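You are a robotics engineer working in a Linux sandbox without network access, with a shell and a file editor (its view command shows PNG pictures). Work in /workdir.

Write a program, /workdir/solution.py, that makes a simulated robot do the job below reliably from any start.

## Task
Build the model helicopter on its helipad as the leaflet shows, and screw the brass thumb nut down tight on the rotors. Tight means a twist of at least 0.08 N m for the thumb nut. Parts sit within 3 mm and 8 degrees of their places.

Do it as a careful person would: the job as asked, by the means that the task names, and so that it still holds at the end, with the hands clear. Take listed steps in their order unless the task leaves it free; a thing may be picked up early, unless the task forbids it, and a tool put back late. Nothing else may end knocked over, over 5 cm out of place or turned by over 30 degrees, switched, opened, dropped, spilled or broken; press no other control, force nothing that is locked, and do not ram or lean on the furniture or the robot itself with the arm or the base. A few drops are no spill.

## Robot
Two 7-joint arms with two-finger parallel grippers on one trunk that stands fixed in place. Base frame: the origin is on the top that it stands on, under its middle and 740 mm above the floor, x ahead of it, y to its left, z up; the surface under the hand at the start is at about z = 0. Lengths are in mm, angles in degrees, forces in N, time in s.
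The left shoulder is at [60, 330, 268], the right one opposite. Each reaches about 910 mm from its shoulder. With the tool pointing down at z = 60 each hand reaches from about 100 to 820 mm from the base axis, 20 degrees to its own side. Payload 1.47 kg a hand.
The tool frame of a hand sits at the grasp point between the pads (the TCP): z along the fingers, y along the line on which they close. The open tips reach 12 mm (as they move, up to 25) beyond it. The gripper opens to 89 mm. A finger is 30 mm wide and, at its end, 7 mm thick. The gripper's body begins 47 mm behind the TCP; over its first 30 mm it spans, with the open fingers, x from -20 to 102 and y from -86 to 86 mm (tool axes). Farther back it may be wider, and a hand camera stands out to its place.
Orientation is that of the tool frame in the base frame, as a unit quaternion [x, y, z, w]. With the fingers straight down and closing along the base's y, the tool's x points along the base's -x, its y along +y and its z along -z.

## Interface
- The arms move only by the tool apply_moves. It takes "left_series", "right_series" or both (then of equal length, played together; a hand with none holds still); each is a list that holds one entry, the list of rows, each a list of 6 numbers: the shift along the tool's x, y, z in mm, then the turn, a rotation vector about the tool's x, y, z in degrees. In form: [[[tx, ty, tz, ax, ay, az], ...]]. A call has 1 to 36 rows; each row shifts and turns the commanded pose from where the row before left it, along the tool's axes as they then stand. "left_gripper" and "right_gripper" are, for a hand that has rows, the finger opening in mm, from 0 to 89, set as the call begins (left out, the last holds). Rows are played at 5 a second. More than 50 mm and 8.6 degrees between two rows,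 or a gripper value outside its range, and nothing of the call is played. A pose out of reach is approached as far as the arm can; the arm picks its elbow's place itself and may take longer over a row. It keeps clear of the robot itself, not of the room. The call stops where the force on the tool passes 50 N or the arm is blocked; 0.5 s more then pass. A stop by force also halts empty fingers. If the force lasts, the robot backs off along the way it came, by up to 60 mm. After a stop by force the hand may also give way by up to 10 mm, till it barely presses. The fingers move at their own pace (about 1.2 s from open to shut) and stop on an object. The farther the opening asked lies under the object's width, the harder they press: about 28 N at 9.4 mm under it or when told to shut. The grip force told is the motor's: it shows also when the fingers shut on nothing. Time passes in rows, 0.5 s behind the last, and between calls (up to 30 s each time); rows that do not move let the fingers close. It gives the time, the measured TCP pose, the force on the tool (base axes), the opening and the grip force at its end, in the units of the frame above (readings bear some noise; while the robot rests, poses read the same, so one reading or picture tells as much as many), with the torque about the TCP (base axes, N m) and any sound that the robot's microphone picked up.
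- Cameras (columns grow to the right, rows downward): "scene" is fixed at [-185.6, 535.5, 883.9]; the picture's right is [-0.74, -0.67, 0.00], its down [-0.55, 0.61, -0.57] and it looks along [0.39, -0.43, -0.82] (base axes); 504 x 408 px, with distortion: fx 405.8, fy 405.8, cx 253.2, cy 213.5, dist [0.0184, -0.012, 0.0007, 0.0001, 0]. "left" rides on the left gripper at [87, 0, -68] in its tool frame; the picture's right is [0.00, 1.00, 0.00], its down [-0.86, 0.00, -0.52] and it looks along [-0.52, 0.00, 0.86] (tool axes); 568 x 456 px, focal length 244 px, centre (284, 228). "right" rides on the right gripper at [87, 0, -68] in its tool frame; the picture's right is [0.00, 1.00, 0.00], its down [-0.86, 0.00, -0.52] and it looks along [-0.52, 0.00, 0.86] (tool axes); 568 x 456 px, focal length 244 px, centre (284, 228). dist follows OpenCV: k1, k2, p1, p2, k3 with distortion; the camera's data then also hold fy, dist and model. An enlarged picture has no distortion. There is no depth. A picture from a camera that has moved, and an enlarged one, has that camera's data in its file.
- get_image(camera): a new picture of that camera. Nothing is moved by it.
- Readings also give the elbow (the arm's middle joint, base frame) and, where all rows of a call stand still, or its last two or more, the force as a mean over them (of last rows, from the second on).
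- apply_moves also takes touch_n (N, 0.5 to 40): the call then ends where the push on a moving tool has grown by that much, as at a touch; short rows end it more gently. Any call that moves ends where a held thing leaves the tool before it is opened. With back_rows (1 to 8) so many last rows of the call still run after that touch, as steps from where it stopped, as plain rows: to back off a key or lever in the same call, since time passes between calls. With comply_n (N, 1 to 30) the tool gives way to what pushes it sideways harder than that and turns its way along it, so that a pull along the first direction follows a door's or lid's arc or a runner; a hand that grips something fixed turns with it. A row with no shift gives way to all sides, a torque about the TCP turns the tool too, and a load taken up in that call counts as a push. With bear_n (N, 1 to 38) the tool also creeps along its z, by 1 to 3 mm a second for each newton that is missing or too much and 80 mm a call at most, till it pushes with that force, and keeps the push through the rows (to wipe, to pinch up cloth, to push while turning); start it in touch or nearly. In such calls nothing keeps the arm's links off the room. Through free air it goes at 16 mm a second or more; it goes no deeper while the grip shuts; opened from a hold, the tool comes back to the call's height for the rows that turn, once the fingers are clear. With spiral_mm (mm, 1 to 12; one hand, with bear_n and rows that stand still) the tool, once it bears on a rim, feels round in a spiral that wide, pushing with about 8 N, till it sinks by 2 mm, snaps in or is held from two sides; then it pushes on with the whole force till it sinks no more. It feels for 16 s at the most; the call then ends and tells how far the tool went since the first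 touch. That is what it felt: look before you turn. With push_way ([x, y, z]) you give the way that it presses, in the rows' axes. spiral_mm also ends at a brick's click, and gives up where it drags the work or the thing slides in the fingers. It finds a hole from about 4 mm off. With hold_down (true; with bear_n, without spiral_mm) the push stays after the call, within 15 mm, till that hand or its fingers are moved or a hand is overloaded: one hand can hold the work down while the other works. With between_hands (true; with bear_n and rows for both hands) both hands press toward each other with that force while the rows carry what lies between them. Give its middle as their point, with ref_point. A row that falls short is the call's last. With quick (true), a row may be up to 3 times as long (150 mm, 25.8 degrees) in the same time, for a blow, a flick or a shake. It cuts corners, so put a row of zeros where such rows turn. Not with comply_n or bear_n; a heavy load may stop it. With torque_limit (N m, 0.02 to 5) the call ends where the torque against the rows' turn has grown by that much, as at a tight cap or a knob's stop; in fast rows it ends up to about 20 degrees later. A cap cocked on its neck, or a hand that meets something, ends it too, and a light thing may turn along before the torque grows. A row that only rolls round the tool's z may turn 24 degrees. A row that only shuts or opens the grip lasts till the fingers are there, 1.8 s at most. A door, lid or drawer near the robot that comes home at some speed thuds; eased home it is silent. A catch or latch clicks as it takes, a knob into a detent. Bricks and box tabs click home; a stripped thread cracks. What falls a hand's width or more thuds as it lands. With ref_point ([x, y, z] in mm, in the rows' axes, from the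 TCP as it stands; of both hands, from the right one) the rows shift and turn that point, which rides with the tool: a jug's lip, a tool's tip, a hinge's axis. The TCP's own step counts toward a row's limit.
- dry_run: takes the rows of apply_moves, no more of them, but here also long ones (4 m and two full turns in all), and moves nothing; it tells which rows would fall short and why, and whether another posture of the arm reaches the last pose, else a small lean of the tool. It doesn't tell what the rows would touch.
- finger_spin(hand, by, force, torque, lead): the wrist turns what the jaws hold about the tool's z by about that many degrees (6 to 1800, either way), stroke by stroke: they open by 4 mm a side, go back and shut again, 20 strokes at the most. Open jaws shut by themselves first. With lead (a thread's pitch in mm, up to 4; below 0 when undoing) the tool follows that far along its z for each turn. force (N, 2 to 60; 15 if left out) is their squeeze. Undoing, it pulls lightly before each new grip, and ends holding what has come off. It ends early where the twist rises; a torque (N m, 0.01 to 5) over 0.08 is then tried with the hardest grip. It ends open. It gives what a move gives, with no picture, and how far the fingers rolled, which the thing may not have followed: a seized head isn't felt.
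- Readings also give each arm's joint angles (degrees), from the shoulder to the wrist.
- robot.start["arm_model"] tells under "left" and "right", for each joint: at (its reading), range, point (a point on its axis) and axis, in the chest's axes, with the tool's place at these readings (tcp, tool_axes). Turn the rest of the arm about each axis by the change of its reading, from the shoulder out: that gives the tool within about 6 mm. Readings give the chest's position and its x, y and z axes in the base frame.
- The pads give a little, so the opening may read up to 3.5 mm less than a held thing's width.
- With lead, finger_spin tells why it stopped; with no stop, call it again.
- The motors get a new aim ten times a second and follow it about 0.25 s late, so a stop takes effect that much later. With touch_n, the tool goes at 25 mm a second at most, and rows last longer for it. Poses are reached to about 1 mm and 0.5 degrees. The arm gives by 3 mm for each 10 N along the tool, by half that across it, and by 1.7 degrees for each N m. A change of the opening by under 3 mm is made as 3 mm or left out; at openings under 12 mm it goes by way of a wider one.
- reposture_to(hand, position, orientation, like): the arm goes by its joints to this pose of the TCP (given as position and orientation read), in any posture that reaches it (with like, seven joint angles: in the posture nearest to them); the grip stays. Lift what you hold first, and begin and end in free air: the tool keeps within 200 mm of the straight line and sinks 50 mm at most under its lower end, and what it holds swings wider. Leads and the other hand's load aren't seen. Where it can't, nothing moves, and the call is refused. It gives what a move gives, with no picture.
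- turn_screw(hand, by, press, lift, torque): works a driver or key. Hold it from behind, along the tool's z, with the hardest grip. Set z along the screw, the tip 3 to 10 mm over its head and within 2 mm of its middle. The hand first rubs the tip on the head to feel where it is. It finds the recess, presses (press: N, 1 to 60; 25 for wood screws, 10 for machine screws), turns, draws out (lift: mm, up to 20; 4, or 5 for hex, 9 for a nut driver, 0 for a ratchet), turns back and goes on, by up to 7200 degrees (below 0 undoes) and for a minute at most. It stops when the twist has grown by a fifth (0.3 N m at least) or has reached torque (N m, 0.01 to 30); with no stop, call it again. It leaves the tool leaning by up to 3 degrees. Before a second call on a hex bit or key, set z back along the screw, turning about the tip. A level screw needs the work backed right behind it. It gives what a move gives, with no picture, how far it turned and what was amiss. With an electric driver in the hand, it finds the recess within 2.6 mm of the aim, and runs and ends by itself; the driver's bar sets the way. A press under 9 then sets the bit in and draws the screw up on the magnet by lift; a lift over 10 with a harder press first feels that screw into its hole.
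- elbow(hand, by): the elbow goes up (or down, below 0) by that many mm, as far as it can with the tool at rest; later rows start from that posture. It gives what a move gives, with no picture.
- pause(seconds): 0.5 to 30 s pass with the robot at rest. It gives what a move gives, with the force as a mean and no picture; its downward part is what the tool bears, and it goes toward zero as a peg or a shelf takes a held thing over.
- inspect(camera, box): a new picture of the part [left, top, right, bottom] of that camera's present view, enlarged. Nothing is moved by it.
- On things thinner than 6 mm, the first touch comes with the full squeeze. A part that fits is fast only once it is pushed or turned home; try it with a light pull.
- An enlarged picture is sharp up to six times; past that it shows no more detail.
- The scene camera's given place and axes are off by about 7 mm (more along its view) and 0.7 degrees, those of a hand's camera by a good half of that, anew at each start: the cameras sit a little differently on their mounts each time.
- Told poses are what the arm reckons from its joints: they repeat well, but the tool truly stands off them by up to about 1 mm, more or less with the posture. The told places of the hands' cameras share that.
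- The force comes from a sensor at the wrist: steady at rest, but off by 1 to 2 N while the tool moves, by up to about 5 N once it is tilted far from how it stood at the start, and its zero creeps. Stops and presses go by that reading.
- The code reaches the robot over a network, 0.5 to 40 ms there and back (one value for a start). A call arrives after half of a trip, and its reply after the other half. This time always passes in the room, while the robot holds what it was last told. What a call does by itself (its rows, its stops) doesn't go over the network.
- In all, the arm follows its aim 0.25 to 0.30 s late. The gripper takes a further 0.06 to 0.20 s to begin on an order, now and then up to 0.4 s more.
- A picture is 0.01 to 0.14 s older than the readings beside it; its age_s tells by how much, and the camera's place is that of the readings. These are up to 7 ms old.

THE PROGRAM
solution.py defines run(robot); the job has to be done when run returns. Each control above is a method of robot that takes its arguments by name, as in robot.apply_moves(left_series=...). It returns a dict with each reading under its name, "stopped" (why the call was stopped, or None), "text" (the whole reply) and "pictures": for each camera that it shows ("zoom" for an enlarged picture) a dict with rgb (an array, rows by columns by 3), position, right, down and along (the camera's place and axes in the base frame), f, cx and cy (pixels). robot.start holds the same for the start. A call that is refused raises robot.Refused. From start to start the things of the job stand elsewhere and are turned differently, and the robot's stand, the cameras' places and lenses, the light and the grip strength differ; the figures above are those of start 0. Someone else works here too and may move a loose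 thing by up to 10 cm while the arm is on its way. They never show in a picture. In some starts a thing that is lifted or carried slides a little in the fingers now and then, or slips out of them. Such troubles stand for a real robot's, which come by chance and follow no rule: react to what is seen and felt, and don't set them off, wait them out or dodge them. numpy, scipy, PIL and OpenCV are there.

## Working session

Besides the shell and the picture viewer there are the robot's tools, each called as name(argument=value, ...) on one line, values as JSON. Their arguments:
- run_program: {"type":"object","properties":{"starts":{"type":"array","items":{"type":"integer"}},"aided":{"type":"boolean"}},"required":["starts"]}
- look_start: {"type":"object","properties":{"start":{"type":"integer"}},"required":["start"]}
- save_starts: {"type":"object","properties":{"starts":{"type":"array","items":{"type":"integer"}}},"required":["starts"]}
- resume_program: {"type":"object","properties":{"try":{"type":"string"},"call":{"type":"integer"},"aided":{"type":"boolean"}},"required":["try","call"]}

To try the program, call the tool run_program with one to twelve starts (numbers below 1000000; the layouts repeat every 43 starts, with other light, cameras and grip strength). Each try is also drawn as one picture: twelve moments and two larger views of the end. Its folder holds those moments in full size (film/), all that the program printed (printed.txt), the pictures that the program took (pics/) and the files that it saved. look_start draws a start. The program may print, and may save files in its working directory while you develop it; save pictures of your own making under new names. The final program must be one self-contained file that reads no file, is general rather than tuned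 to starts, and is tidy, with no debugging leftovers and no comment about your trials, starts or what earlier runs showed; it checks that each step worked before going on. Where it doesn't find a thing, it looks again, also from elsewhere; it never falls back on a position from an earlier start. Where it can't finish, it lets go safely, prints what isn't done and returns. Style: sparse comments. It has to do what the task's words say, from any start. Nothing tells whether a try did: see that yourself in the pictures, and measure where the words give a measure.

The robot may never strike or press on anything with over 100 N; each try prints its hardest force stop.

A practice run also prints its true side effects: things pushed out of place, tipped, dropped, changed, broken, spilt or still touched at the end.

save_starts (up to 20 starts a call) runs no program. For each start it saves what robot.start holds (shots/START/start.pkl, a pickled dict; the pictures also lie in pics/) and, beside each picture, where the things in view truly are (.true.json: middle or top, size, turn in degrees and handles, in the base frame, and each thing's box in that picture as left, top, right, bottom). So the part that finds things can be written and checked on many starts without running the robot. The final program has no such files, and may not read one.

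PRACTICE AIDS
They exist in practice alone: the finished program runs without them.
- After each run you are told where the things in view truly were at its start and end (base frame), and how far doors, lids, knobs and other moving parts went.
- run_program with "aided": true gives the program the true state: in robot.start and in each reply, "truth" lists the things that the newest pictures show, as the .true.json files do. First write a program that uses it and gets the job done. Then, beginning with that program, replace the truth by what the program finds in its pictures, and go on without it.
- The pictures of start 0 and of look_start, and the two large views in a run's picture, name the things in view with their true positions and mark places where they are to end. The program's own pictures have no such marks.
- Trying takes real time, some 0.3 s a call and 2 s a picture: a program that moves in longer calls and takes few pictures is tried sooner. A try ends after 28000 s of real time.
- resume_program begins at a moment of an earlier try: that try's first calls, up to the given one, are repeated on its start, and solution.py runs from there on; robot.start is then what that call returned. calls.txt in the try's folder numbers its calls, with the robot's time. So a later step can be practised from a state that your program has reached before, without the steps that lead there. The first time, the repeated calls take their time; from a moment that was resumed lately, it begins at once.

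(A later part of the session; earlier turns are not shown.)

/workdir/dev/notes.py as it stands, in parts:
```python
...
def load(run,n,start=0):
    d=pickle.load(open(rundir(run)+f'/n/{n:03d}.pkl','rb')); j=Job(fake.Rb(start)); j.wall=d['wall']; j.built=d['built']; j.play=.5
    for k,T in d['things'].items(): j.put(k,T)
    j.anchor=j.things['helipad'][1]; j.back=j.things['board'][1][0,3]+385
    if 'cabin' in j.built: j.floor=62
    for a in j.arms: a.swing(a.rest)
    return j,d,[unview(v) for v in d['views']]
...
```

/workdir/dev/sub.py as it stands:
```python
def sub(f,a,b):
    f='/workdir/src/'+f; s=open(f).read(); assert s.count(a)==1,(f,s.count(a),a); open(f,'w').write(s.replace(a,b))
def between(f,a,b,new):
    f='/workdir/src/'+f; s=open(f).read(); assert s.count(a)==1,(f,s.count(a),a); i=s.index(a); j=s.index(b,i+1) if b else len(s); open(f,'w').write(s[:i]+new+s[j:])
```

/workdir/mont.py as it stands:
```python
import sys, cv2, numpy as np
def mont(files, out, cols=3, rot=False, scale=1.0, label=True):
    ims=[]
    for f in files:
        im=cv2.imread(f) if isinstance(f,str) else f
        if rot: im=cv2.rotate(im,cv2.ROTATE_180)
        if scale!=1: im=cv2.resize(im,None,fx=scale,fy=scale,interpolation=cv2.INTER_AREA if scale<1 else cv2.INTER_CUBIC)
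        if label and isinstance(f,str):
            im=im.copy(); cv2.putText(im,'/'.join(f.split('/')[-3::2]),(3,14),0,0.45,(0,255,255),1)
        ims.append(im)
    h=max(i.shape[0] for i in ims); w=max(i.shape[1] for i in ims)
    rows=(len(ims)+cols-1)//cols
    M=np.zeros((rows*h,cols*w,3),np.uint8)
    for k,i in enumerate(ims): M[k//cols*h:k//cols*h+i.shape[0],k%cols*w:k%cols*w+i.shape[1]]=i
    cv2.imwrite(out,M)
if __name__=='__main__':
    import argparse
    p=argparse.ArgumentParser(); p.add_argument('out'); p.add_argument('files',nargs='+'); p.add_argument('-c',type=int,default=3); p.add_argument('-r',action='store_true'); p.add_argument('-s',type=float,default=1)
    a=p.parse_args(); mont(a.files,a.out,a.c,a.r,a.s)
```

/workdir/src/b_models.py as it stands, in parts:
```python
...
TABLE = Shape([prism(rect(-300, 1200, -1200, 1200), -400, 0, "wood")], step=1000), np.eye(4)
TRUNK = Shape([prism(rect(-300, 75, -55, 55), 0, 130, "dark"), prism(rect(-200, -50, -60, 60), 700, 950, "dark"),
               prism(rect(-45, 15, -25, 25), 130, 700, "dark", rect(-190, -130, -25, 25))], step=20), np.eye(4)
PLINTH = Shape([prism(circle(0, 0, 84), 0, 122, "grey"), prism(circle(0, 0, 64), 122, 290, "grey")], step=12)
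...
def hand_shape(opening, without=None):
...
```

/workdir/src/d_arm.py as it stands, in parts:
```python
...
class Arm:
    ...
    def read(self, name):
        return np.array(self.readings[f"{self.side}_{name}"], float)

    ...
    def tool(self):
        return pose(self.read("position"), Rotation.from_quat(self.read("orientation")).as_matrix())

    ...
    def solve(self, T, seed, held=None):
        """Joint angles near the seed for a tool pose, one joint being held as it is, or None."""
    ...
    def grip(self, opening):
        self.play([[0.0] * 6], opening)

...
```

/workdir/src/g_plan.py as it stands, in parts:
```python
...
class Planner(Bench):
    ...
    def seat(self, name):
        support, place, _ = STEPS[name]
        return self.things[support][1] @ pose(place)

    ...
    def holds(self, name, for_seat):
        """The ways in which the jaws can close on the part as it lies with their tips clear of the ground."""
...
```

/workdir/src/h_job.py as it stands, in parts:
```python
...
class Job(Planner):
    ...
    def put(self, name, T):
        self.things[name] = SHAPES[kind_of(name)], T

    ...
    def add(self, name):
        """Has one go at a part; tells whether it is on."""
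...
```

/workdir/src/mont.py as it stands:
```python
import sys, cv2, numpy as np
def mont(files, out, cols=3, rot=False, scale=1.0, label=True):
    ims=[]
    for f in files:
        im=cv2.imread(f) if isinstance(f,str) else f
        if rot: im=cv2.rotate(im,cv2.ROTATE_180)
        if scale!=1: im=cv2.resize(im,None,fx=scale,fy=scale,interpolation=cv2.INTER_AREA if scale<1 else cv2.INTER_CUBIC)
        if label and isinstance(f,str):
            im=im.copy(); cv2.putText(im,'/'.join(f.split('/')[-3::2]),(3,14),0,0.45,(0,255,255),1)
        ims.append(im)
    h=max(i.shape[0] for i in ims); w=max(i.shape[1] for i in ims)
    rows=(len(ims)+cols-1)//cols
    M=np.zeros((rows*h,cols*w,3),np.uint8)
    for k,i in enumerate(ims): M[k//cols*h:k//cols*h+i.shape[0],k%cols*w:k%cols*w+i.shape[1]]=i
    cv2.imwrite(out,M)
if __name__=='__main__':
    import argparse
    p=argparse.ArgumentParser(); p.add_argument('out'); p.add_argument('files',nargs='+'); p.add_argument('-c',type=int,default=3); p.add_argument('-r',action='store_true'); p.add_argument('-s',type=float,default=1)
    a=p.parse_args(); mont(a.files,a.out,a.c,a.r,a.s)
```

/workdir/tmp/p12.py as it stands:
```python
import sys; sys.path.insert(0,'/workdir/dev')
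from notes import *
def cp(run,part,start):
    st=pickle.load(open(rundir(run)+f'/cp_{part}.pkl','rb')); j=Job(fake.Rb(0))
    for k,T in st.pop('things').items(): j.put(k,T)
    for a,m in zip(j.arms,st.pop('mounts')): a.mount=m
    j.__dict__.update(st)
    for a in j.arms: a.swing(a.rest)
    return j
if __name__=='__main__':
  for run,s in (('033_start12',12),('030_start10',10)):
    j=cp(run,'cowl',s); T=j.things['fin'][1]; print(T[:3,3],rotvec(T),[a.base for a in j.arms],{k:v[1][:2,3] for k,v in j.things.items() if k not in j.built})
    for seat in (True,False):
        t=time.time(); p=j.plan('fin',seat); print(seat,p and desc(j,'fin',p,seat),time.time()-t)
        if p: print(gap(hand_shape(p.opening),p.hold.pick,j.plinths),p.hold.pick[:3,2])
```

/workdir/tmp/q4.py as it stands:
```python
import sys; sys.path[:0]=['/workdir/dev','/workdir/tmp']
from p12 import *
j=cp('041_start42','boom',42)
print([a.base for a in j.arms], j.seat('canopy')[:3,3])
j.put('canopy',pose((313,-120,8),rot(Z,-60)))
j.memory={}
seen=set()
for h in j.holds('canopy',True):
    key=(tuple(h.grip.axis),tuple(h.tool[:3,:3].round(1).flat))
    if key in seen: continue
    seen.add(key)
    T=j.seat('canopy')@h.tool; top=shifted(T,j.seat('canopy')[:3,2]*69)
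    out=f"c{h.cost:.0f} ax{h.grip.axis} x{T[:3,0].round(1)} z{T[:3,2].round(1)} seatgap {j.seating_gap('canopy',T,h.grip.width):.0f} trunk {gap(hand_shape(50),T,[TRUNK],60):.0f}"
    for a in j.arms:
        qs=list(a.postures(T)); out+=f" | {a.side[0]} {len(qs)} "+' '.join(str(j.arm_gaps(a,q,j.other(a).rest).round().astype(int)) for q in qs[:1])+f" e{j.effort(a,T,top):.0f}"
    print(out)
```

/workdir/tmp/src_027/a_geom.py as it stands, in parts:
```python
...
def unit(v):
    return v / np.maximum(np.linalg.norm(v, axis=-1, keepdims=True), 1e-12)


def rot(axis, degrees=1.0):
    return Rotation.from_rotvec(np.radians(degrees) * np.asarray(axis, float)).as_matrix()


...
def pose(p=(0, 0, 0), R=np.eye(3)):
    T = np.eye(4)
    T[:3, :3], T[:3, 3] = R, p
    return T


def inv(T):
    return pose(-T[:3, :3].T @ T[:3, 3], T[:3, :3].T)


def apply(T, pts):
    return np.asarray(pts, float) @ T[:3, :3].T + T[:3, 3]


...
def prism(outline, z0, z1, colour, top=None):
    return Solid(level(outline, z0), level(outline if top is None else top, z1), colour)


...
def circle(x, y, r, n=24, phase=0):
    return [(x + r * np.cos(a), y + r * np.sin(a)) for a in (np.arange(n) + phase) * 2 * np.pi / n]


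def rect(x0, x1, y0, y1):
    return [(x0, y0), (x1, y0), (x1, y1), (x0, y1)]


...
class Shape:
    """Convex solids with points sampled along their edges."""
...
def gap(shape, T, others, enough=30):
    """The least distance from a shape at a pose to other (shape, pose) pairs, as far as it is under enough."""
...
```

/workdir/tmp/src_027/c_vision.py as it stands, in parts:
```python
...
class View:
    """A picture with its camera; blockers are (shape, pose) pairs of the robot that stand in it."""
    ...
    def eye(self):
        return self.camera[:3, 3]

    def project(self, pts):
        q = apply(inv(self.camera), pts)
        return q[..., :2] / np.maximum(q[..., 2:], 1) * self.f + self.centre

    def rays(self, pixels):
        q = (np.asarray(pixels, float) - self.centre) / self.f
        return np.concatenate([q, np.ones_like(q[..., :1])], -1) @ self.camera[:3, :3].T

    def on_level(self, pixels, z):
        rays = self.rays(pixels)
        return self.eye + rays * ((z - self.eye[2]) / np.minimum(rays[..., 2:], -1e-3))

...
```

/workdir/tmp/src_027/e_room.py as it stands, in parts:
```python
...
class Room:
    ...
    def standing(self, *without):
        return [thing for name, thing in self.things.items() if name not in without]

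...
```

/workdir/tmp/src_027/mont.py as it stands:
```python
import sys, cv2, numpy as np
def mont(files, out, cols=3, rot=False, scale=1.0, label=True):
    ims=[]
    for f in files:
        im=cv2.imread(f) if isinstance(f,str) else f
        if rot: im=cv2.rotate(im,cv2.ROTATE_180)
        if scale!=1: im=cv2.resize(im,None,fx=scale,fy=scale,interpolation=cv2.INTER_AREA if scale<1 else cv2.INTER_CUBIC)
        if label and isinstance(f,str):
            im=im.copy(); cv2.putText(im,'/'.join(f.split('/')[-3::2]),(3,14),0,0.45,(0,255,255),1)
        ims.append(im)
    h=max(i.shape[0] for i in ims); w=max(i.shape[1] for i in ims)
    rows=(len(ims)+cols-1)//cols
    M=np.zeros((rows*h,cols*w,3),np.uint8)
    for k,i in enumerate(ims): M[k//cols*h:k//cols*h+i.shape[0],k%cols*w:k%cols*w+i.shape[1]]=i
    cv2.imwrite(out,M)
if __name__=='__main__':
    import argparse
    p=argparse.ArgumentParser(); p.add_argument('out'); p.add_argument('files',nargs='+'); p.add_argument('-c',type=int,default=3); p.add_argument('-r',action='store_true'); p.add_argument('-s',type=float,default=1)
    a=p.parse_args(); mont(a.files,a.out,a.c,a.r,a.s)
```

```bash
cd /workdir && cat > tmp/q6.py <<'EOF'
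import sys,json,glob; sys.path[:0]=['/workdir/dev']
from notes import *
ims=[]
for n in sys.argv[1:]:
    f=glob.glob(f'runs/041_start42/pics/{n}_*.json')[0]
    d=json.load(open(f)); im=cv2.imread(f[:-5]+'.png'); v=View(dict(d,rgb=im))
    im=(255*(im/255.)**0.6).astype(np.uint8)
    def line(a,b,c):
        p=v.project(np.linspace(a,b,20)); 
        cv2.polylines(im,[(p*16).astype(np.int32)],False,c,1,cv2.LINE_AA,4)
    for z,c in ((0,(0,0,255)),(130,(0,255,0))):
        r=[(-50,-55,z),(75,-55,z),(75,55,z),(-50,55,z)]
        for a,b in zip(r,r[1:]): line(a,b,c)
    for y in (-55,55): line((75,y,0),(75,y,130),(255,0,0))
    ims.append(cv2.resize(im,(568,456)))
cv2.imwrite('tmp/a.png',np.vstack([np.hstack(ims[i:i+2]) for i in range(0,len(ims),2)]))
EOF
python tmp/q6.py 029 051 044 101 130 185
```

```text
(no output)
```

View /workdir/tmp/a.png

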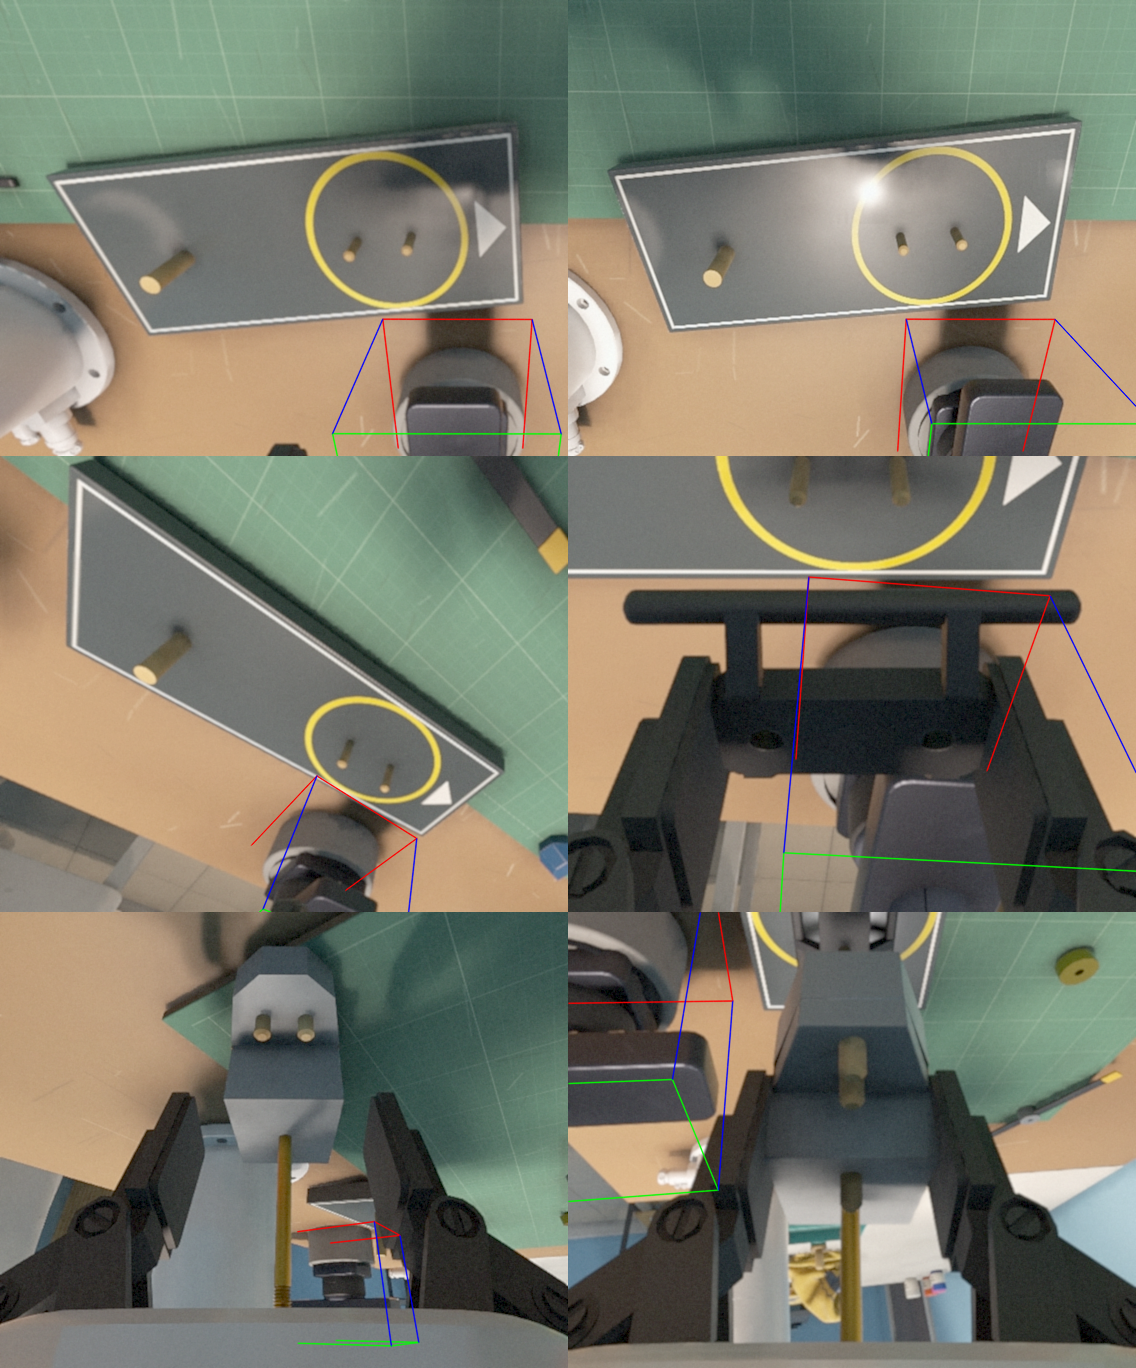

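```bash
cd /workdir && cat > tmp/q7.py <<'EOF'
import sys,json,glob; sys.path[:0]=['/workdir/dev']
from notes import *
def view(n):
    f=glob.glob(f'runs/041_start42/pics/{n}_*.json')[0]
    d=json.load(open(f)); im=cv2.imread(f[:-5]+'.png'); return View(dict(d,rgb=im)),im
if __name__=='__main__':
    ims=[]
    for n,(x0,y0) in (('029',(370,330)),('051',(320,330)),('060',(320,330)),('185',(0,100))):
        v,im=view(n); im=(255*(im/255.)**0.5).astype(np.uint8)
        if n=='060': 
            u=v.project(np.array([[60,0,100.]]))[0]; x0=int(np.clip(u[0]-95,0,378)); y0=int(np.clip(u[1]-60,0,330)); print(x0,y0)
        c=cv2.resize(im[y0:y0+126,x0:x0+190],None,fx=3,fy=3,interpolation=cv2.INTER_CUBIC); ims.append(c)
    cv2.imwrite('tmp/a.png',np.vstack([np.hstack(ims[i:i+2]) for i in range(0,len(ims),2)]))
EOF
python tmp/q7.py
```

```text
0 151
```

View /workdir/tmp/a.png

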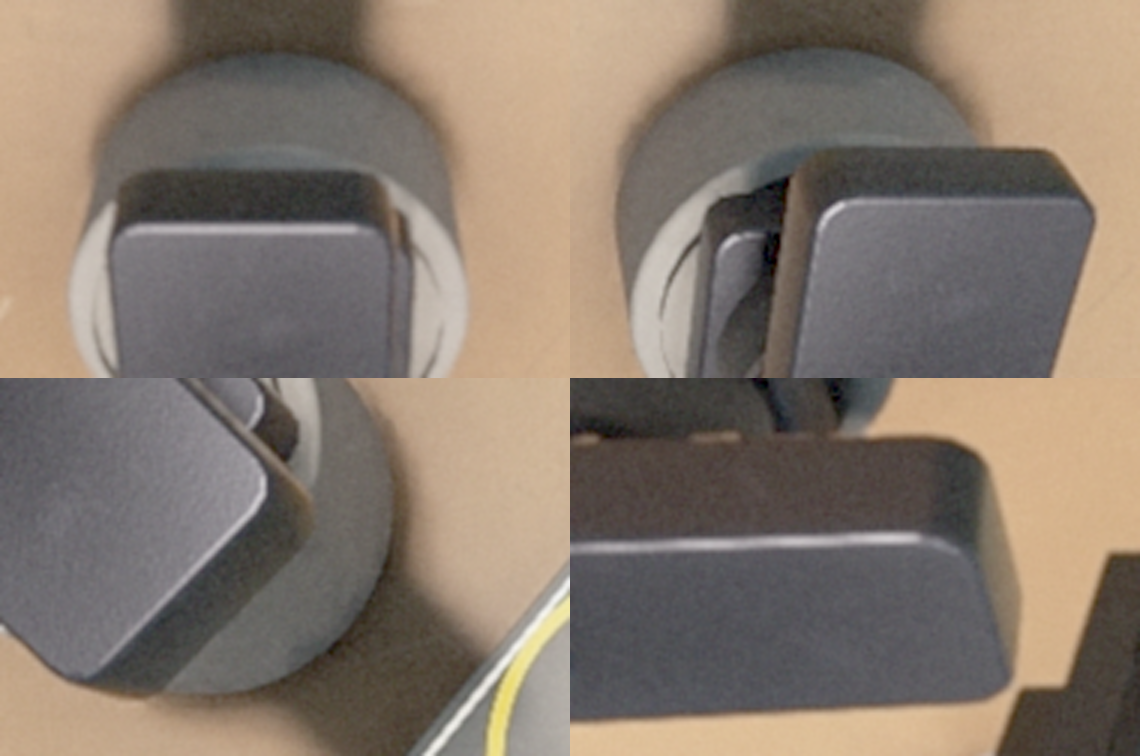

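```bash
cd /workdir && cat > tmp/q8.py <<'EOF'
import sys; sys.path[:0]=['/workdir/tmp']
from q7 import *
def tri(obs):
    A=np.zeros((3,3)); b=np.zeros(3)
    for n,u in obs:
        v,_=view(n); r=unit(v.rays(np.array(u))); M=np.eye(3)-np.outer(r,r); A+=M; b+=M@v.eye
    p=np.linalg.solve(A,b); return p,[ (view(n)[0].project(p)-u).round(1) for n,u in obs]
print(tri([('029',(407.7,405)),('051',(405,396)),('060',(75/3,151+(680-378)/3))]))
print(tri([('029',(407.7,405)),('051',(405,396))]))
print(tri([('029',(499.3,404)),('051',(495.7,396))]))
print(tri([('029',(370+120/3,386.7)),('051',(320+230/3,379.3))]))
print(tri([('029',(370+380/3,386.7)),('051',(320+490/3,379.3))]))
v,_=view('029'); print(v.on_level([(370+275/3,330+53/3)],0)); 
v,_=view('051'); print(v.on_level([(320+245/3,330+48/3)],0)); 
v,_=view('185'); print(v.on_level([((975-570)/3,100+(535-378)/3),((1015-570)/3,100+(695-378)/3)],100)); 
EOF
python tmp/q8.py; python - <<'EOF'
import pickle,glob,re
for f in sorted(glob.glob('/workdir/shots/*/start.pkl'),key=lambda s:int(s.split('/')[-2]))[:44:4]:
    d=pickle.load(open(f,'rb')); print(f.split('/')[-2],d['chest position'],[round(x) for x in d['pictures']['scene']['position']],[round(x) for x in d['arm_model']['left']['joints'][0]['point']] if 'joints' in d['arm_model']['left'] else '')
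EOF
```

```text
(array([ 95.82,  14.13, 142.39]), [array([2.7, 9.5]), array([56.7,  6.3]), array([ 58.2, -33.7])])
(array([65.86, 24.57, 92.78]), [array([-0.2, -1.9]), array([0.3, 1.8])])
(array([ 67.  , -27.13,  93.85]), [array([-0.2, -1.3]), array([0.2, 1.3])])
(array([66.13, 25.65, 74.53]), [array([-0.2, -1.9]), array([0.3, 1.8])])
(array([ 67.51, -26.27,  76.61]), [array([-0.2, -1.8]), array([0.3, 1.7])])
[[50.82 -3.04  0.  ]]
[[52.6   4.87  0.  ]]
[[ 75.81  17.15 100.  ]
 [ 74.71 -33.67 100.  ]]
0 [-0.2, -0.1, 268.0] [-186, 536, 884] 
4 [-0.0, 0.0, 268.1] [27, -106, 1064] 
8 [-0.0, 0.1, 267.9] [46, -54, 1052] 
42 [0.1, 0.1, 268.0] [-23, -138, 1090] 
```

```bash
cd /workdir && cat > tmp/q8.py <<'EOF'
import sys; sys.path[:0]=['/workdir/tmp']
from q7 import *
import q7
st=pickle.load(open('runs/041_start42/cp_boom.pkl','rb')); M=st['mounts']
print([l for l in open('runs/041_start42/calls.txt').read().split('\n') if 'inspect' in l][:30:3])
side={'029':1,'051':0,'060':0,'185':int(sys.argv[1])}
def view(n):
    v,im=q7.view(n); v.camera=v.told@M[side[n]]; return v,im
def tri(obs):
    A=np.zeros((3,3)); b=np.zeros(3)
    for n,u in obs:
        v,_=view(n); r=unit(v.rays(np.array(u))); K=np.eye(3)-np.outer(r,r); A+=K; b+=K@v.eye
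    p=np.linalg.solve(A,b); return p,[ (view(n)[0].project(p)-u).round(1) for n,u in obs]
print(tri([('029',(407.7,405)),('051',(405,396)),('185',((970-570)/3,100+(533-378)/3))]))
print(tri([('029',(499.3,404)),('051',(495.7,396)),('185',((1018-570)/3,100+(698-378)/3))]))
print(tri([('029',(370+120/3,386.7)),('051',(320+230/3,379.3))]))
print(tri([('029',(370+380/3,386.7)),('051',(320+490/3,379.3))]))
v,_=view('029'); print(v.on_level([(370+275/3,330+53/3)],0)); 
v,_=view('051'); print(v.on_level([(320+245/3,330+48/3)],0)); 
EOF
python tmp/q8.py 0; python tmp/q8.py 1 | tail -6; grep -n "^ *\(29\|51\|60\|185\)\b" runs/041_start42/calls.txt | cut -c1-120
```

```text
['6 13.0 s inspect', '9 13.2 s inspect', '16 22.9 s inspect', '19 23.0 s inspect', '25 32.0 s inspect', '37 49.7 s inspect', '50 67.2 s inspect', '59 97.8 s inspect', '77 121.2 s inspect', '88 134.5 s inspect']
(array([ 77.11,  24.39, 111.66]), [array([-2.7, -2.5]), array([ 2.2, -3.6]), array([-7.9,  3.5])])
(array([ 77.83, -23.99, 112.36]), [array([-2.3, -2. ]), array([ 2.2, -3.6]), array([-5.8,  3. ])])
(array([72.46, 24.92, 89.82]), [array([0. , 0.2]), array([-0. , -0.2])])
(array([ 73.62, -24.82,  91.49]), [array([0., 0.]), array([-0., -0.])])
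[[49.51 -1.96  0.  ]]
[[49.24 -0.72  0.  ]]
(array([ 73.12,  24.06, 107.79]), [array([-0.5, -0.7]), array([ 0.2, -1.2]), array([-2.3,  1.3])])
(array([ 73.64, -25.42, 108.25]), [array([-0.2, -0.1]), array([ 0. , -1.1]), array([-1.2,  0.8])])
(array([72.46, 24.92, 89.82]), [array([0. , 0.2]), array([-0. , -0.2])])
(array([ 73.62, -24.82,  91.49]), [array([0., 0.]), array([-0., -0.])])
[[49.51 -1.96  0.  ]]
[[49.24 -0.72  0.  ]]
29:29 37.4 s pause
51:51 72.9 s reposture_to
60:60 101.3 s reposture_to
185:185 270.6 s inspect
```

```bash
cd /workdir && cat > tmp/q9.py <<'EOF'
import sys,json,glob; sys.path[:0]=['/workdir/dev']
from notes import *
ims=[]; seen=set()
for f in sorted(glob.glob('runs/0[34]*_start*/pics/0[2-6]*_zoom.json'),reverse=True):
    run=f.split('/')[1]; s=run.split('start')[1]
    if s in seen: continue
    d=json.load(open(f)); 
    v=View(dict(d,rgb=np.zeros((456,568,3),np.uint8)))
    pts=np.array([(74,-25,108),(74,25,108),(74,0,90),(50,0,0),(40,0,108)])
    u=v.project(pts); ok=np.all((u>10)&(u<v.size-10),1)&(apply(inv(v.camera),pts)[:,2]>20)
    if not ok.all(): continue
    seen.add(s); im=cv2.imread(f[:-5]+'.png'); im=(255*(im/255.)**0.6).astype(np.uint8)
    def line(a,b,c):
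        p=v.project(np.linspace(a,b,20)); cv2.polylines(im,[(p*16).astype(np.int32)],False,c,1,cv2.LINE_AA,4)
    for z,c in ((90,(0,0,255)),(108,(0,255,0))):
        r=[(-20,-25,z),(74,-25,z),(74,25,z),(-20,25,z)]
        for a,b in zip(r,r[1:]): line(a,b,c)
    for z in (0,50):
        p=v.project(np.array([(50*np.cos(a),50*np.sin(a),z) for a in np.linspace(-2,2,30)])); cv2.polylines(im,[(p*16).astype(np.int32)],False,(255,0,0),1,cv2.LINE_AA,4)
    c=u.mean(0).astype(int); x0=np.clip(c[0]-110,0,568-220); y0=np.clip(c[1]-90,0,456-180)
    im=im[y0:y0+180,x0:x0+220].copy(); cv2.putText(im,s,(3,15),0,0.5,(255,255,255)); ims.append(im)
print(len(ims))
while len(ims)%5: ims.append(ims[0]*0)
cv2.imwrite('tmp/a.png',np.vstack([np.hstack(ims[i:i+5]) for i in range(0,min(15,len(ims)),5)]))
EOF
python tmp/q9.py
```

```text
13
```

View /workdir/tmp/a.png

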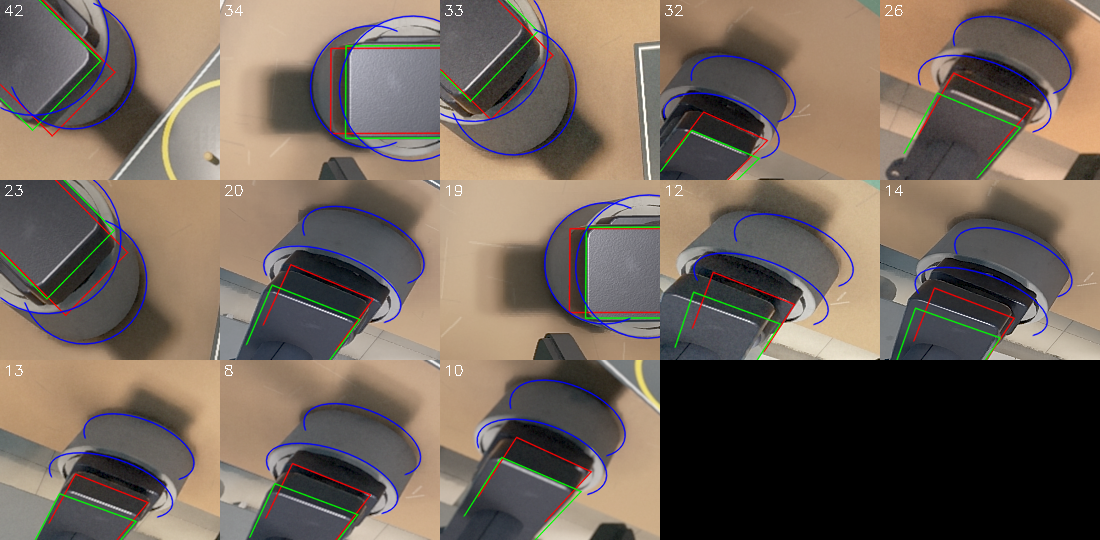

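```bash
cd /workdir && python - <<'EOF'
import sys; sys.path.insert(0,'dev')
from sub import *
sub('src/b_models.py','''TRUNK = Shape([prism(rect(-300, 75, -55, 55), 0, 130, "dark"), prism(rect(-200, -50, -60, 60), 700, 950, "dark"),
               prism(rect(-45, 15, -25, 25), 130, 700, "dark", rect(-190, -130, -25, 25))], step=20), np.eye(4)''',
'''TRUNK = Shape([prism(circle(0, 0, 51), 0, 90, "grey"), prism(rect(-300, 0, -55, 55), 0, 130, "dark"),
               prism(rect(0, 74.5, -25.5, 25.5), 89, 109, "dark"), prism(rect(-200, -50, -60, 60), 700, 950, "dark"),
               prism(rect(-45, 20, -25, 25), 109, 700, "dark", rect(-190, -130, -25, 25))], step=8), np.eye(4)''')
EOF
python tmp/q4.py; sed -n 95,194p src/a_geom.py
```

```text
[array([ 59.8, 329.9, 268. ]), array([  59.8, -330.1,  268. ])] [141.86  -5.21  55.67]
c1 ax[0. 1. 0.] x[-0.1  1.  -0. ] z[ 0.1  0.  -1. ] seatgap inf trunk -6 | l 2 [ 83 185 151 264  45] e36 | r 4 [148 164 228 450  45] e2
c1 ax[0. 1. 0.] x[ 0.1 -1.   0. ] z[ 0.1  0.  -1. ] seatgap inf trunk -6 | l 5 [147 177 228 283  45] e1 | r 3 [183 126 165 458  45] e10
c1 ax[1. 0. 0.] x[1.  0.1 0.1] z[ 0.1  0.  -1. ] seatgap inf trunk 22 | l 5 [170 177 192 282  46] e1 | r 5 [182 164 198 424  46] e2
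c1 ax[1. 0. 0.] x[-1.  -0.1 -0.1] z[ 0.1  0.  -1. ] seatgap inf trunk -4 | l 5 [170 177 205 282  46] e1 | r 5 [182 164 198 450  46] e2
c25 ax[1. 0. 0.] x[1.  0.1 0.3] z[ 0.3  0.  -1. ] seatgap inf trunk 14 | l 5 [156 181 181 284  47] e1 | r 5 [176 160 187 441  47] e2
c25 ax[1. 0. 0.] x[ 1.   0.1 -0.1] z[-0.1 -0.  -1. ] seatgap inf trunk 33 | l 5 [186 166 202 284  47] e1 | r 5 [190 162 208 410  47] e2
c25 ax[1. 0. 0.] x[-1.  -0.1  0.1] z[-0.1 -0.  -1. ] seatgap inf trunk 13 | l 5 [183 166 194 284  47] e1 | r 5 [190 162 188 434  47] e2
c25 ax[1. 0. 0.] x[-1.  -0.1 -0.3] z[ 0.3  0.  -1. ] seatgap inf trunk -21 | l 5 [156 181 214 284  47] e1 | r 5 [176 160 209 473  47] e2
c28 ax[0. 1. 0.] x[-0.1  1.   0.2] z[ 0.1  0.2 -1. ] seatgap inf trunk -5 | l 2 [ 43 199 130 273  47] e36 | r 4 [157 118 222 452  47] e8
c28 ax[0. 1. 0.] x[-0.1  1.  -0.2] z[ 0.1 -0.2 -1. ] seatgap inf trunk -8 | l 4 [201  96 169 266  46] e19 | r 4 [139 204 230 453  46] e1
c28 ax[0. 1. 0.] x[ 0.1 -1.   0.2] z[ 0.1 -0.2 -1. ] seatgap inf trunk -8 | l 5 [153 130 222 261  46] e6 | r 2 [ 49 189 135 460  46] e36
c28 ax[0. 1. 0.] x[ 0.1 -1.  -0.2] z[ 0.1  0.2 -1. ] seatgap inf trunk -5 | l 5 [135 210 229 308  47] e1 | r 3 [214  87 171 457  47] e8
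c41 ax[1. 0. 0.] x[0.9 0.1 0.4] z[ 0.4  0.  -0.9] seatgap inf trunk 4 | l 4 [146 191 171 293  11] einf | r 4 [173 163 177 464  11] einf
c41 ax[1. 0. 0.] x[ 1.   0.1 -0.2] z[-0.2 -0.  -1. ] seatgap inf trunk 37 | l 4 [194 165 211 292  41] e1 | r 5 [195 171 215 394  41] e1
c41 ax[1. 0. 0.] x[-1.  -0.1  0.2] z[-0.2 -0.  -1. ] seatgap inf trunk 25 | l 4 [184 165 183 292  41] e1 | r 5 [195 171 177 412  41] e1
c41 ax[1. 0. 0.] x[-0.9 -0.1 -0.4] z[ 0.4  0.  -0.9] seatgap inf trunk -41 | l 4 [146 191 220 293  11] einf | r 4 [173 163 217 487  11] einf
c51 ax[0. 1. 0.] x[-0.1  0.9  0.3] z[ 0.1  0.3 -0.9] seatgap inf trunk -4 | l 2 [ 13 218 109 280  34] einf | r 1 [172  94 164 450  59] e37
c51 ax[0. 1. 0.] x[-0.1  0.9 -0.3] z[ 0.1 -0.3 -0.9] seatgap inf trunk -8 | l 3 [222  94 177 241  40] e11 | r 4 [ 97 230 227 456  40] e1
c51 ax[0. 1. 0.] x[ 0.1 -0.9  0.3] z[ 0.1 -0.3 -0.9] seatgap inf trunk -8 | l 3 [165  94 211 241  40] e11 | r 2 [  9 206 115 461  40] e47
c51 ax[0. 1. 0.] x[ 0.1 -0.9 -0.3] z[ 0.1  0.3 -0.9] seatgap inf trunk -4 | l 5 [ 95 235 221 310  59] e1 | r 2 [197  94 185 450  59] e37
c63 ax[1. 0. 0.] x[0.8 0.1 0.6] z[ 0.6  0.1 -0.8] seatgap inf trunk -9 | l 4 [143 205 161 304 -36] einf | r 3 [177 171 166 488 -36] einf
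c63 ax[1. 0. 0.] x[-0.9 -0.1  0.4] z[-0.4 -0.  -0.9] seatgap inf trunk 34 | l 4 [189 173 173 305  55] e1 | r 4 [202 185 166 373  55] e1
c66 ax[1. 0. 0.] x[ 0.9  0.1 -0.4] z[-0.4 -0.  -0.9] seatgap inf trunk 34 | l 4 [204 174 214 305  55] e1 | r 4 [202 185 219 372  55] e1
c66 ax[1. 0. 0.] x[-0.8 -0.1 -0.6] z[ 0.6  0.1 -0.8] seatgap inf trunk -53 | l 4 [143 205 224 304 -37] einf | r 3 [177 171 219 489 -36] einf

def chamfered(x0, x1, y, cx, cy):
    return mirrored([(x0, cy - y), (x0 + cx, -y), (x1 - cx, -y), (x1, cy - y)])


def marking(ring, normal, bright):
    """Edges of a painted shape or hole; bright is +1 if its inside is the lighter side, -1 if the darker."""
    ring, normal = np.array(ring, float), np.array(normal, float)
    if np.cross(ring - ring.mean(0), np.roll(ring, -1, 0) - ring.mean(0)).sum(0) @ normal < 0:
        ring = ring[::-1]
    return [(p, q, normal, normal, bright) for p, q in zip(ring, np.roll(ring, -1, 0))]


class Shape:
    """Convex solids with points sampled along their edges."""

    def __init__(self, solids, markings=(), step=1.5):
        self.solids, self.markings = solids, markings
        self.points = np.vstack([s.points for s in solids])
        self.normals = np.vstack([s.normals for s in solids])
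        self.offsets = np.concatenate([s.offsets for s in solids])
        self.first = np.cumsum([0] + [len(s.offsets) for s in solids[:-1]])
        self.low, self.high = self.points.min(0), self.points.max(0)
        self.middle, self.radius = (self.low + self.high) / 2, np.linalg.norm(self.high - self.low) / 2
        edges = [e for s in solids for e in s.edges] + list(markings)
        p, q, n1, n2, bright = (np.array(c) for c in zip(*edges))
        count = np.maximum(1, np.round(np.linalg.norm(q - p, axis=1) / step)).astype(int)
        k = np.repeat(np.arange(len(p)), count)
        t = np.concatenate([(np.arange(c) + 0.5) / c for c in count])
        at = p[k] + (q - p)[k] * t[:, None]
        painted = k >= len(edges) - len(markings)
        beside = unit(np.cross(unit(n1 + n2)[k], (q - p)[k]))
        buried = (self.distance(at + 0.12 * unit(n1 + n2)[k] + 0.2 * beside) < 0) & \
                 (self.distance(at + 0.12 * unit(n1 + n2)[k] - 0.2 * beside) < 0)
        flush = np.zeros(len(k), bool)
        for n in (n1[k], n2[k]):
            onward = unit(np.cross(n, (q - p)[k]))
            flat = [(self.distance(at + s * onward - 0.1 * n) < 0) & (self.distance(at + s * onward + 0.1 * n) > 0)
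                    for s in (0.5, -0.5)]
            flush |= flat[0] & flat[1]
        keep = painted | ~(buried | flush)
        k, self.at = k[keep], at[keep]
        self.tangent, self.n1, self.n2, self.bright = unit(q - p)[k], n1[k], n2[k], bright[k]
        self.d1, self.d2 = np.sum(self.at * self.n1, 1), np.sum(self.at * self.n2, 1)
        self.sharp = painted[keep] | (np.sum(self.n1 * self.n2, 1) < 0.9)
        self.probes = np.vstack([self.points, self.at[np.unique(np.round(self.at / 3), axis=0, return_index=True)[1]]])

    def skin(self):
        """Points spread over the surface, with their normals and colours."""
        triangles = [(f[0], f[i], f[i + 1], n, s.colour) for s in self.solids
                     for f, n in zip(s.faces, s.normals) for i in range(1, len(f) - 1)]
        a, b, c, normals, colours = (np.array(column) for column in zip(*triangles))
        area = np.cumsum(np.linalg.norm(np.cross(b - a, c - a), axis=1))
        k = np.searchsorted(area, (np.arange(240) + 0.5) / 240 * area[-1])
        w = np.random.default_rng(0).dirichlet((1, 1, 1), len(k))
        pts = a[k] * w[:, :1] + b[k] * w[:, 1:2] + c[k] * w[:, 2:] + 0.5 * normals[k]
        free = self.distance(pts) > 0
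        return pts[free], normals[k][free], colours[k][free]

    def distance(self, pts):
        """A lower bound of each point's distance from the shape; negative inside."""
        return np.maximum.reduceat(pts @ self.normals.T - self.offsets, self.first, axis=1).min(1)

    def least_distance(self, pts, enough):
        near = pts[np.maximum(self.low - pts, pts - self.high).max(1) < enough]
        return min(enough, self.distance(near).min()) if len(near) else enough

    def hides(self, pts, eye, grow=-0.15):
        """Whether the shape lies between each point and the eye."""
        gap = self.offsets + grow - pts @ self.normals.T
        rate = (eye - pts) @ self.normals.T
        t = gap / np.where(np.abs(rate) < 1e-9, 1e-9, rate)
        enter = np.maximum.reduceat(np.where(rate <= -1e-9, t, 0), self.first, axis=1)
        leave = np.minimum.reduceat(np.where(rate > -1e-9, t, 1), self.first, axis=1)
        return (np.maximum(enter, 0) < np.minimum(leave, 1)).any(1)

    def seen_edges(self, eye, most=2000):
        """Indices of the edge points in sight from the eye, and which of them lie on an outline."""
        f1, f2 = self.n1 @ eye > self.d1, self.n2 @ eye > self.d2
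        k = np.flatnonzero((f1 != f2) | (f1 & self.sharp))
        k = k[::len(k) // most + 1]
        k = k[~self.hides(self.at[k], eye)]
        return k, (f1 != f2)[k]


def joined(placed):
    """One shape made of (shape, offset) pairs."""
    return Shape([Solid(*np.split(s.points + at, 2), s.colour) for shape, at in placed for s in shape.solids],
                 [(p + at, q + at, *rest) for shape, at in placed for p, q, *rest in shape.markings], 2)


def gap(shape, T, others, enough=30):
    """The least distance from a shape at a pose to other (shape, pose) pairs, as far as it is under enough."""
    for other, P in others:
        if np.linalg.norm(apply(P, other.middle) - apply(T, shape.middle)) < shape.radius + other.radius + enough:
            between = inv(P) @ T
            enough = other.least_distance(apply(between, shape.probes), enough)
            enough = shape.least_distance(apply(inv(between), other.probes), enough)
    return enoughTraceback (most recent call last):
  File "<stdin>", line 3, in <module>
  File "/workdir/dev/sub.py", line 2, in sub
    f='/workdir/src/'+f; s=open(f).read(); assert s.count(a)==1,(f,s.count(a),a); open(f,'w').write(s.replace(a,b))
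                           ~~~~^^^
FileNotFoundError: [Errno 2] No such file or directory: '/workdir/src/src/b_models.py'
```

```bash
cd /workdir && python - <<'EOF'
import sys; sys.path.insert(0,'dev')
from sub import *
sub('b_models.py','''TRUNK = Shape([prism(rect(-300, 75, -55, 55), 0, 130, "dark"), prism(rect(-200, -50, -60, 60), 700, 950, "dark"),
               prism(rect(-45, 15, -25, 25), 130, 700, "dark", rect(-190, -130, -25, 25))], step=20), np.eye(4)''',
'''TRUNK = Shape([prism(circle(0, 0, 51, 16), 0, 90, "grey"), prism(rect(-300, 0, -55, 55), 0, 130, "dark"),
               prism(rect(0, 74.5, -25.5, 25.5), 89, 109, "dark"), prism(rect(-200, -50, -60, 60), 700, 950, "dark"),
               prism(rect(-45, 20, -25, 25), 109, 700, "dark", rect(-190, -130, -25, 25))], step=10), np.eye(4)''')
EOF
python tmp/q4.py | grep "ax.0\. 1\. 0\." | cut -c1-90; grep -n "def circle" -A4 src/a_geom.py
```

```text
c1 ax[0. 1. 0.] x[-0.1  1.  -0. ] z[ 0.1  0.  -1. ] seatgap inf trunk -2 | l 2 [ 83 185 15
c1 ax[0. 1. 0.] x[ 0.1 -1.   0. ] z[ 0.1  0.  -1. ] seatgap inf trunk -2 | l 5 [147 177 22
c28 ax[0. 1. 0.] x[-0.1  1.   0.2] z[ 0.1  0.2 -1. ] seatgap inf trunk -1 | l 2 [ 43 199 1
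c28 ax[0. 1. 0.] x[-0.1  1.  -0.2] z[ 0.1 -0.2 -1. ] seatgap inf trunk -3 | l 4 [201  96 1
c28 ax[0. 1. 0.] x[ 0.1 -1.   0.2] z[ 0.1 -0.2 -1. ] seatgap inf trunk -3 | l 5 [153 130 2
c28 ax[0. 1. 0.] x[ 0.1 -1.  -0.2] z[ 0.1  0.2 -1. ] seatgap inf trunk -1 | l 5 [135 210 2
c51 ax[0. 1. 0.] x[-0.1  0.9  0.3] z[ 0.1  0.3 -0.9] seatgap inf trunk 0 | l 2 [ 13 218 10
c51 ax[0. 1. 0.] x[-0.1  0.9 -0.3] z[ 0.1 -0.3 -0.9] seatgap inf trunk -4 | l 3 [222  94 1
c51 ax[0. 1. 0.] x[ 0.1 -0.9  0.3] z[ 0.1 -0.3 -0.9] seatgap inf trunk -4 | l 3 [165  94 2
c51 ax[0. 1. 0.] x[ 0.1 -0.9 -0.3] z[ 0.1  0.3 -0.9] seatgap inf trunk 0 | l 5 [ 95 235 22
88:def circle(x, y, r, n=24, phase=0):
89-    return [(x + r * np.cos(a), y + r * np.sin(a)) for a in (np.arange(n) + phase) * 2 * np.pi / n]
90-
91-
92-def rect(x0, x1, y0, y1):
```

```bash
cd /workdir && cat > tmp/q10.py <<'EOF'
import sys; sys.path[:0]=['/workdir/dev','/workdir/tmp']
from p12 import *
j=cp('041_start42','boom',42)
print(j.seat('canopy'))
j.put('canopy',pose((313,-120,8),rot(Z,-60)))
rows=[]
for h in j.holds('canopy',True):
    if h.grip.axis[1]<.9: continue
    T=j.seat('canopy')@h.tool
    g=[gap(hand_shape(42+m),T,[TRUNK],60) for m in (0,5,9)]
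    o=[gap(hand_shape(42+m),T,j.standing('canopy'),60) for m in (0,5,9)]
    rows.append((min(g[1],o[1]),f"c{h.cost:.0f} tool{h.tool[:3,3].round(1)} x{T[:3,0].round(1)} z{T[:3,2].round(1)} trunk {np.round(g,1)} others {np.round(o,1)}"))
for r in sorted(rows,reverse=True)[:16]: print(r[1])
print([r[1] for r in rows[:2]])
EOF
python tmp/q10.py
```

```text
[[  0.1    0.99  -0.11 141.86]
 [ -1.     0.1   -0.01  -5.21]
 [  0.     0.11   0.99  55.67]
 [  0.     0.     0.     1.  ]]
c53 tool[14.8  0.  27.7] x[ 0.1 -1.  -0.2] z[ 0.1  0.2 -1. ] trunk [3.5 2.  0.1] others [4.4 5.5 6.9]
c51 tool[ 8.4  0.  30. ] x[-0.1  0.9  0.3] z[ 0.1  0.3 -0.9] trunk [4.1 1.6 0.1] others [3.9 4.1 4.1]
c51 tool[ 8.4  0.  30. ] x[ 0.1 -0.9 -0.3] z[ 0.1  0.3 -0.9] trunk [4.1 1.6 0.1] others [3.9 4.1 4.1]
c55 tool[ 4.1  0.  30. ] x[-0.1  0.9  0.3] z[ 0.1  0.3 -0.9] trunk [ 3.7  1.2 -0.4] others [-0.1  1.5  3.5]
c55 tool[ 4.1  0.  30. ] x[ 0.1 -0.9 -0.3] z[ 0.1  0.3 -0.9] trunk [ 3.7  1.2 -0.4] others [-0.1  1.5  3.5]
c37 tool[ 7.8  0.  28.2] x[ 0.1 -1.  -0.2] z[ 0.1  0.2 -1. ] trunk [ 2.8  1.1 -0.8] others [3.8 5.2 6.2]
c48 tool[11.7  0.  27.5] x[ 0.1 -1.  -0.2] z[ 0.1  0.2 -1. ] trunk [ 3.2  1.1 -0.5] others [4.  5.2 6.5]
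c50 tool[11.   0.  29.2] x[-0.1  1.  -0. ] z[ 0.1  0.  -1. ] trunk [ 2.7  1.  -0.9] others [4. 4. 4.]
c50 tool[11.   0.  29.2] x[ 0.1 -1.   0. ] z[ 0.1  0.  -1. ] trunk [ 2.7  1.  -0.9] others [5.6 6.2 6.8]
c28 tool[ 3.9  0.  28.9] x[-0.1  1.   0.2] z[ 0.1  0.2 -1. ] trunk [ 2.8  1.  -1.1] others [1.7 1.7 1.7]
c28 tool[ 3.9  0.  28.9] x[ 0.1 -1.  -0.2] z[ 0.1  0.2 -1. ] trunk [ 2.8  1.  -1.1] others [2.8 2.8 3.5]
c57 tool[-0.4  0.  29.2] x[-0.1  0.9  0.3] z[ 0.1  0.3 -0.9] trunk [ 3.1  0.8 -0.7] others [-1.   1.5  3.5]
c57 tool[-0.4  0.  29.2] x[ 0.1 -0.9 -0.3] z[ 0.1  0.3 -0.9] trunk [ 3.1  0.8 -0.7] others [-1.   1.5  3.5]
c65 tool[-3.2  0.  30.2] x[-0.1  0.9  0.3] z[ 0.1  0.3 -0.9] trunk [ 2.9  0.7 -1.1] others [-1.   1.5  3.5]
c65 tool[-3.2  0.  30.2] x[ 0.1 -0.9 -0.3] z[ 0.1  0.3 -0.9] trunk [ 2.9  0.7 -1.1] others [-1.   1.5  3.5]
c53 tool[14.8  0.  27.7] x[-0.1  1.   0.2] z[ 0.1  0.2 -1. ] trunk [3.5 2.  0.1] others [0.6 0.6 0.6]
['c1 tool[ 0.   0.  26.2] x[-0.1  1.  -0. ] z[ 0.1  0.  -1. ] trunk [ 2.  -0.6 -2.2] others [2.6 3.  3.5]', 'c1 tool[ 0.   0.  26.2] x[ 0.1 -1.   0. ] z[ 0.1  0.  -1. ] trunk [ 2.  -0.6 -2.2] others [2.6 3.  3.5]']
```

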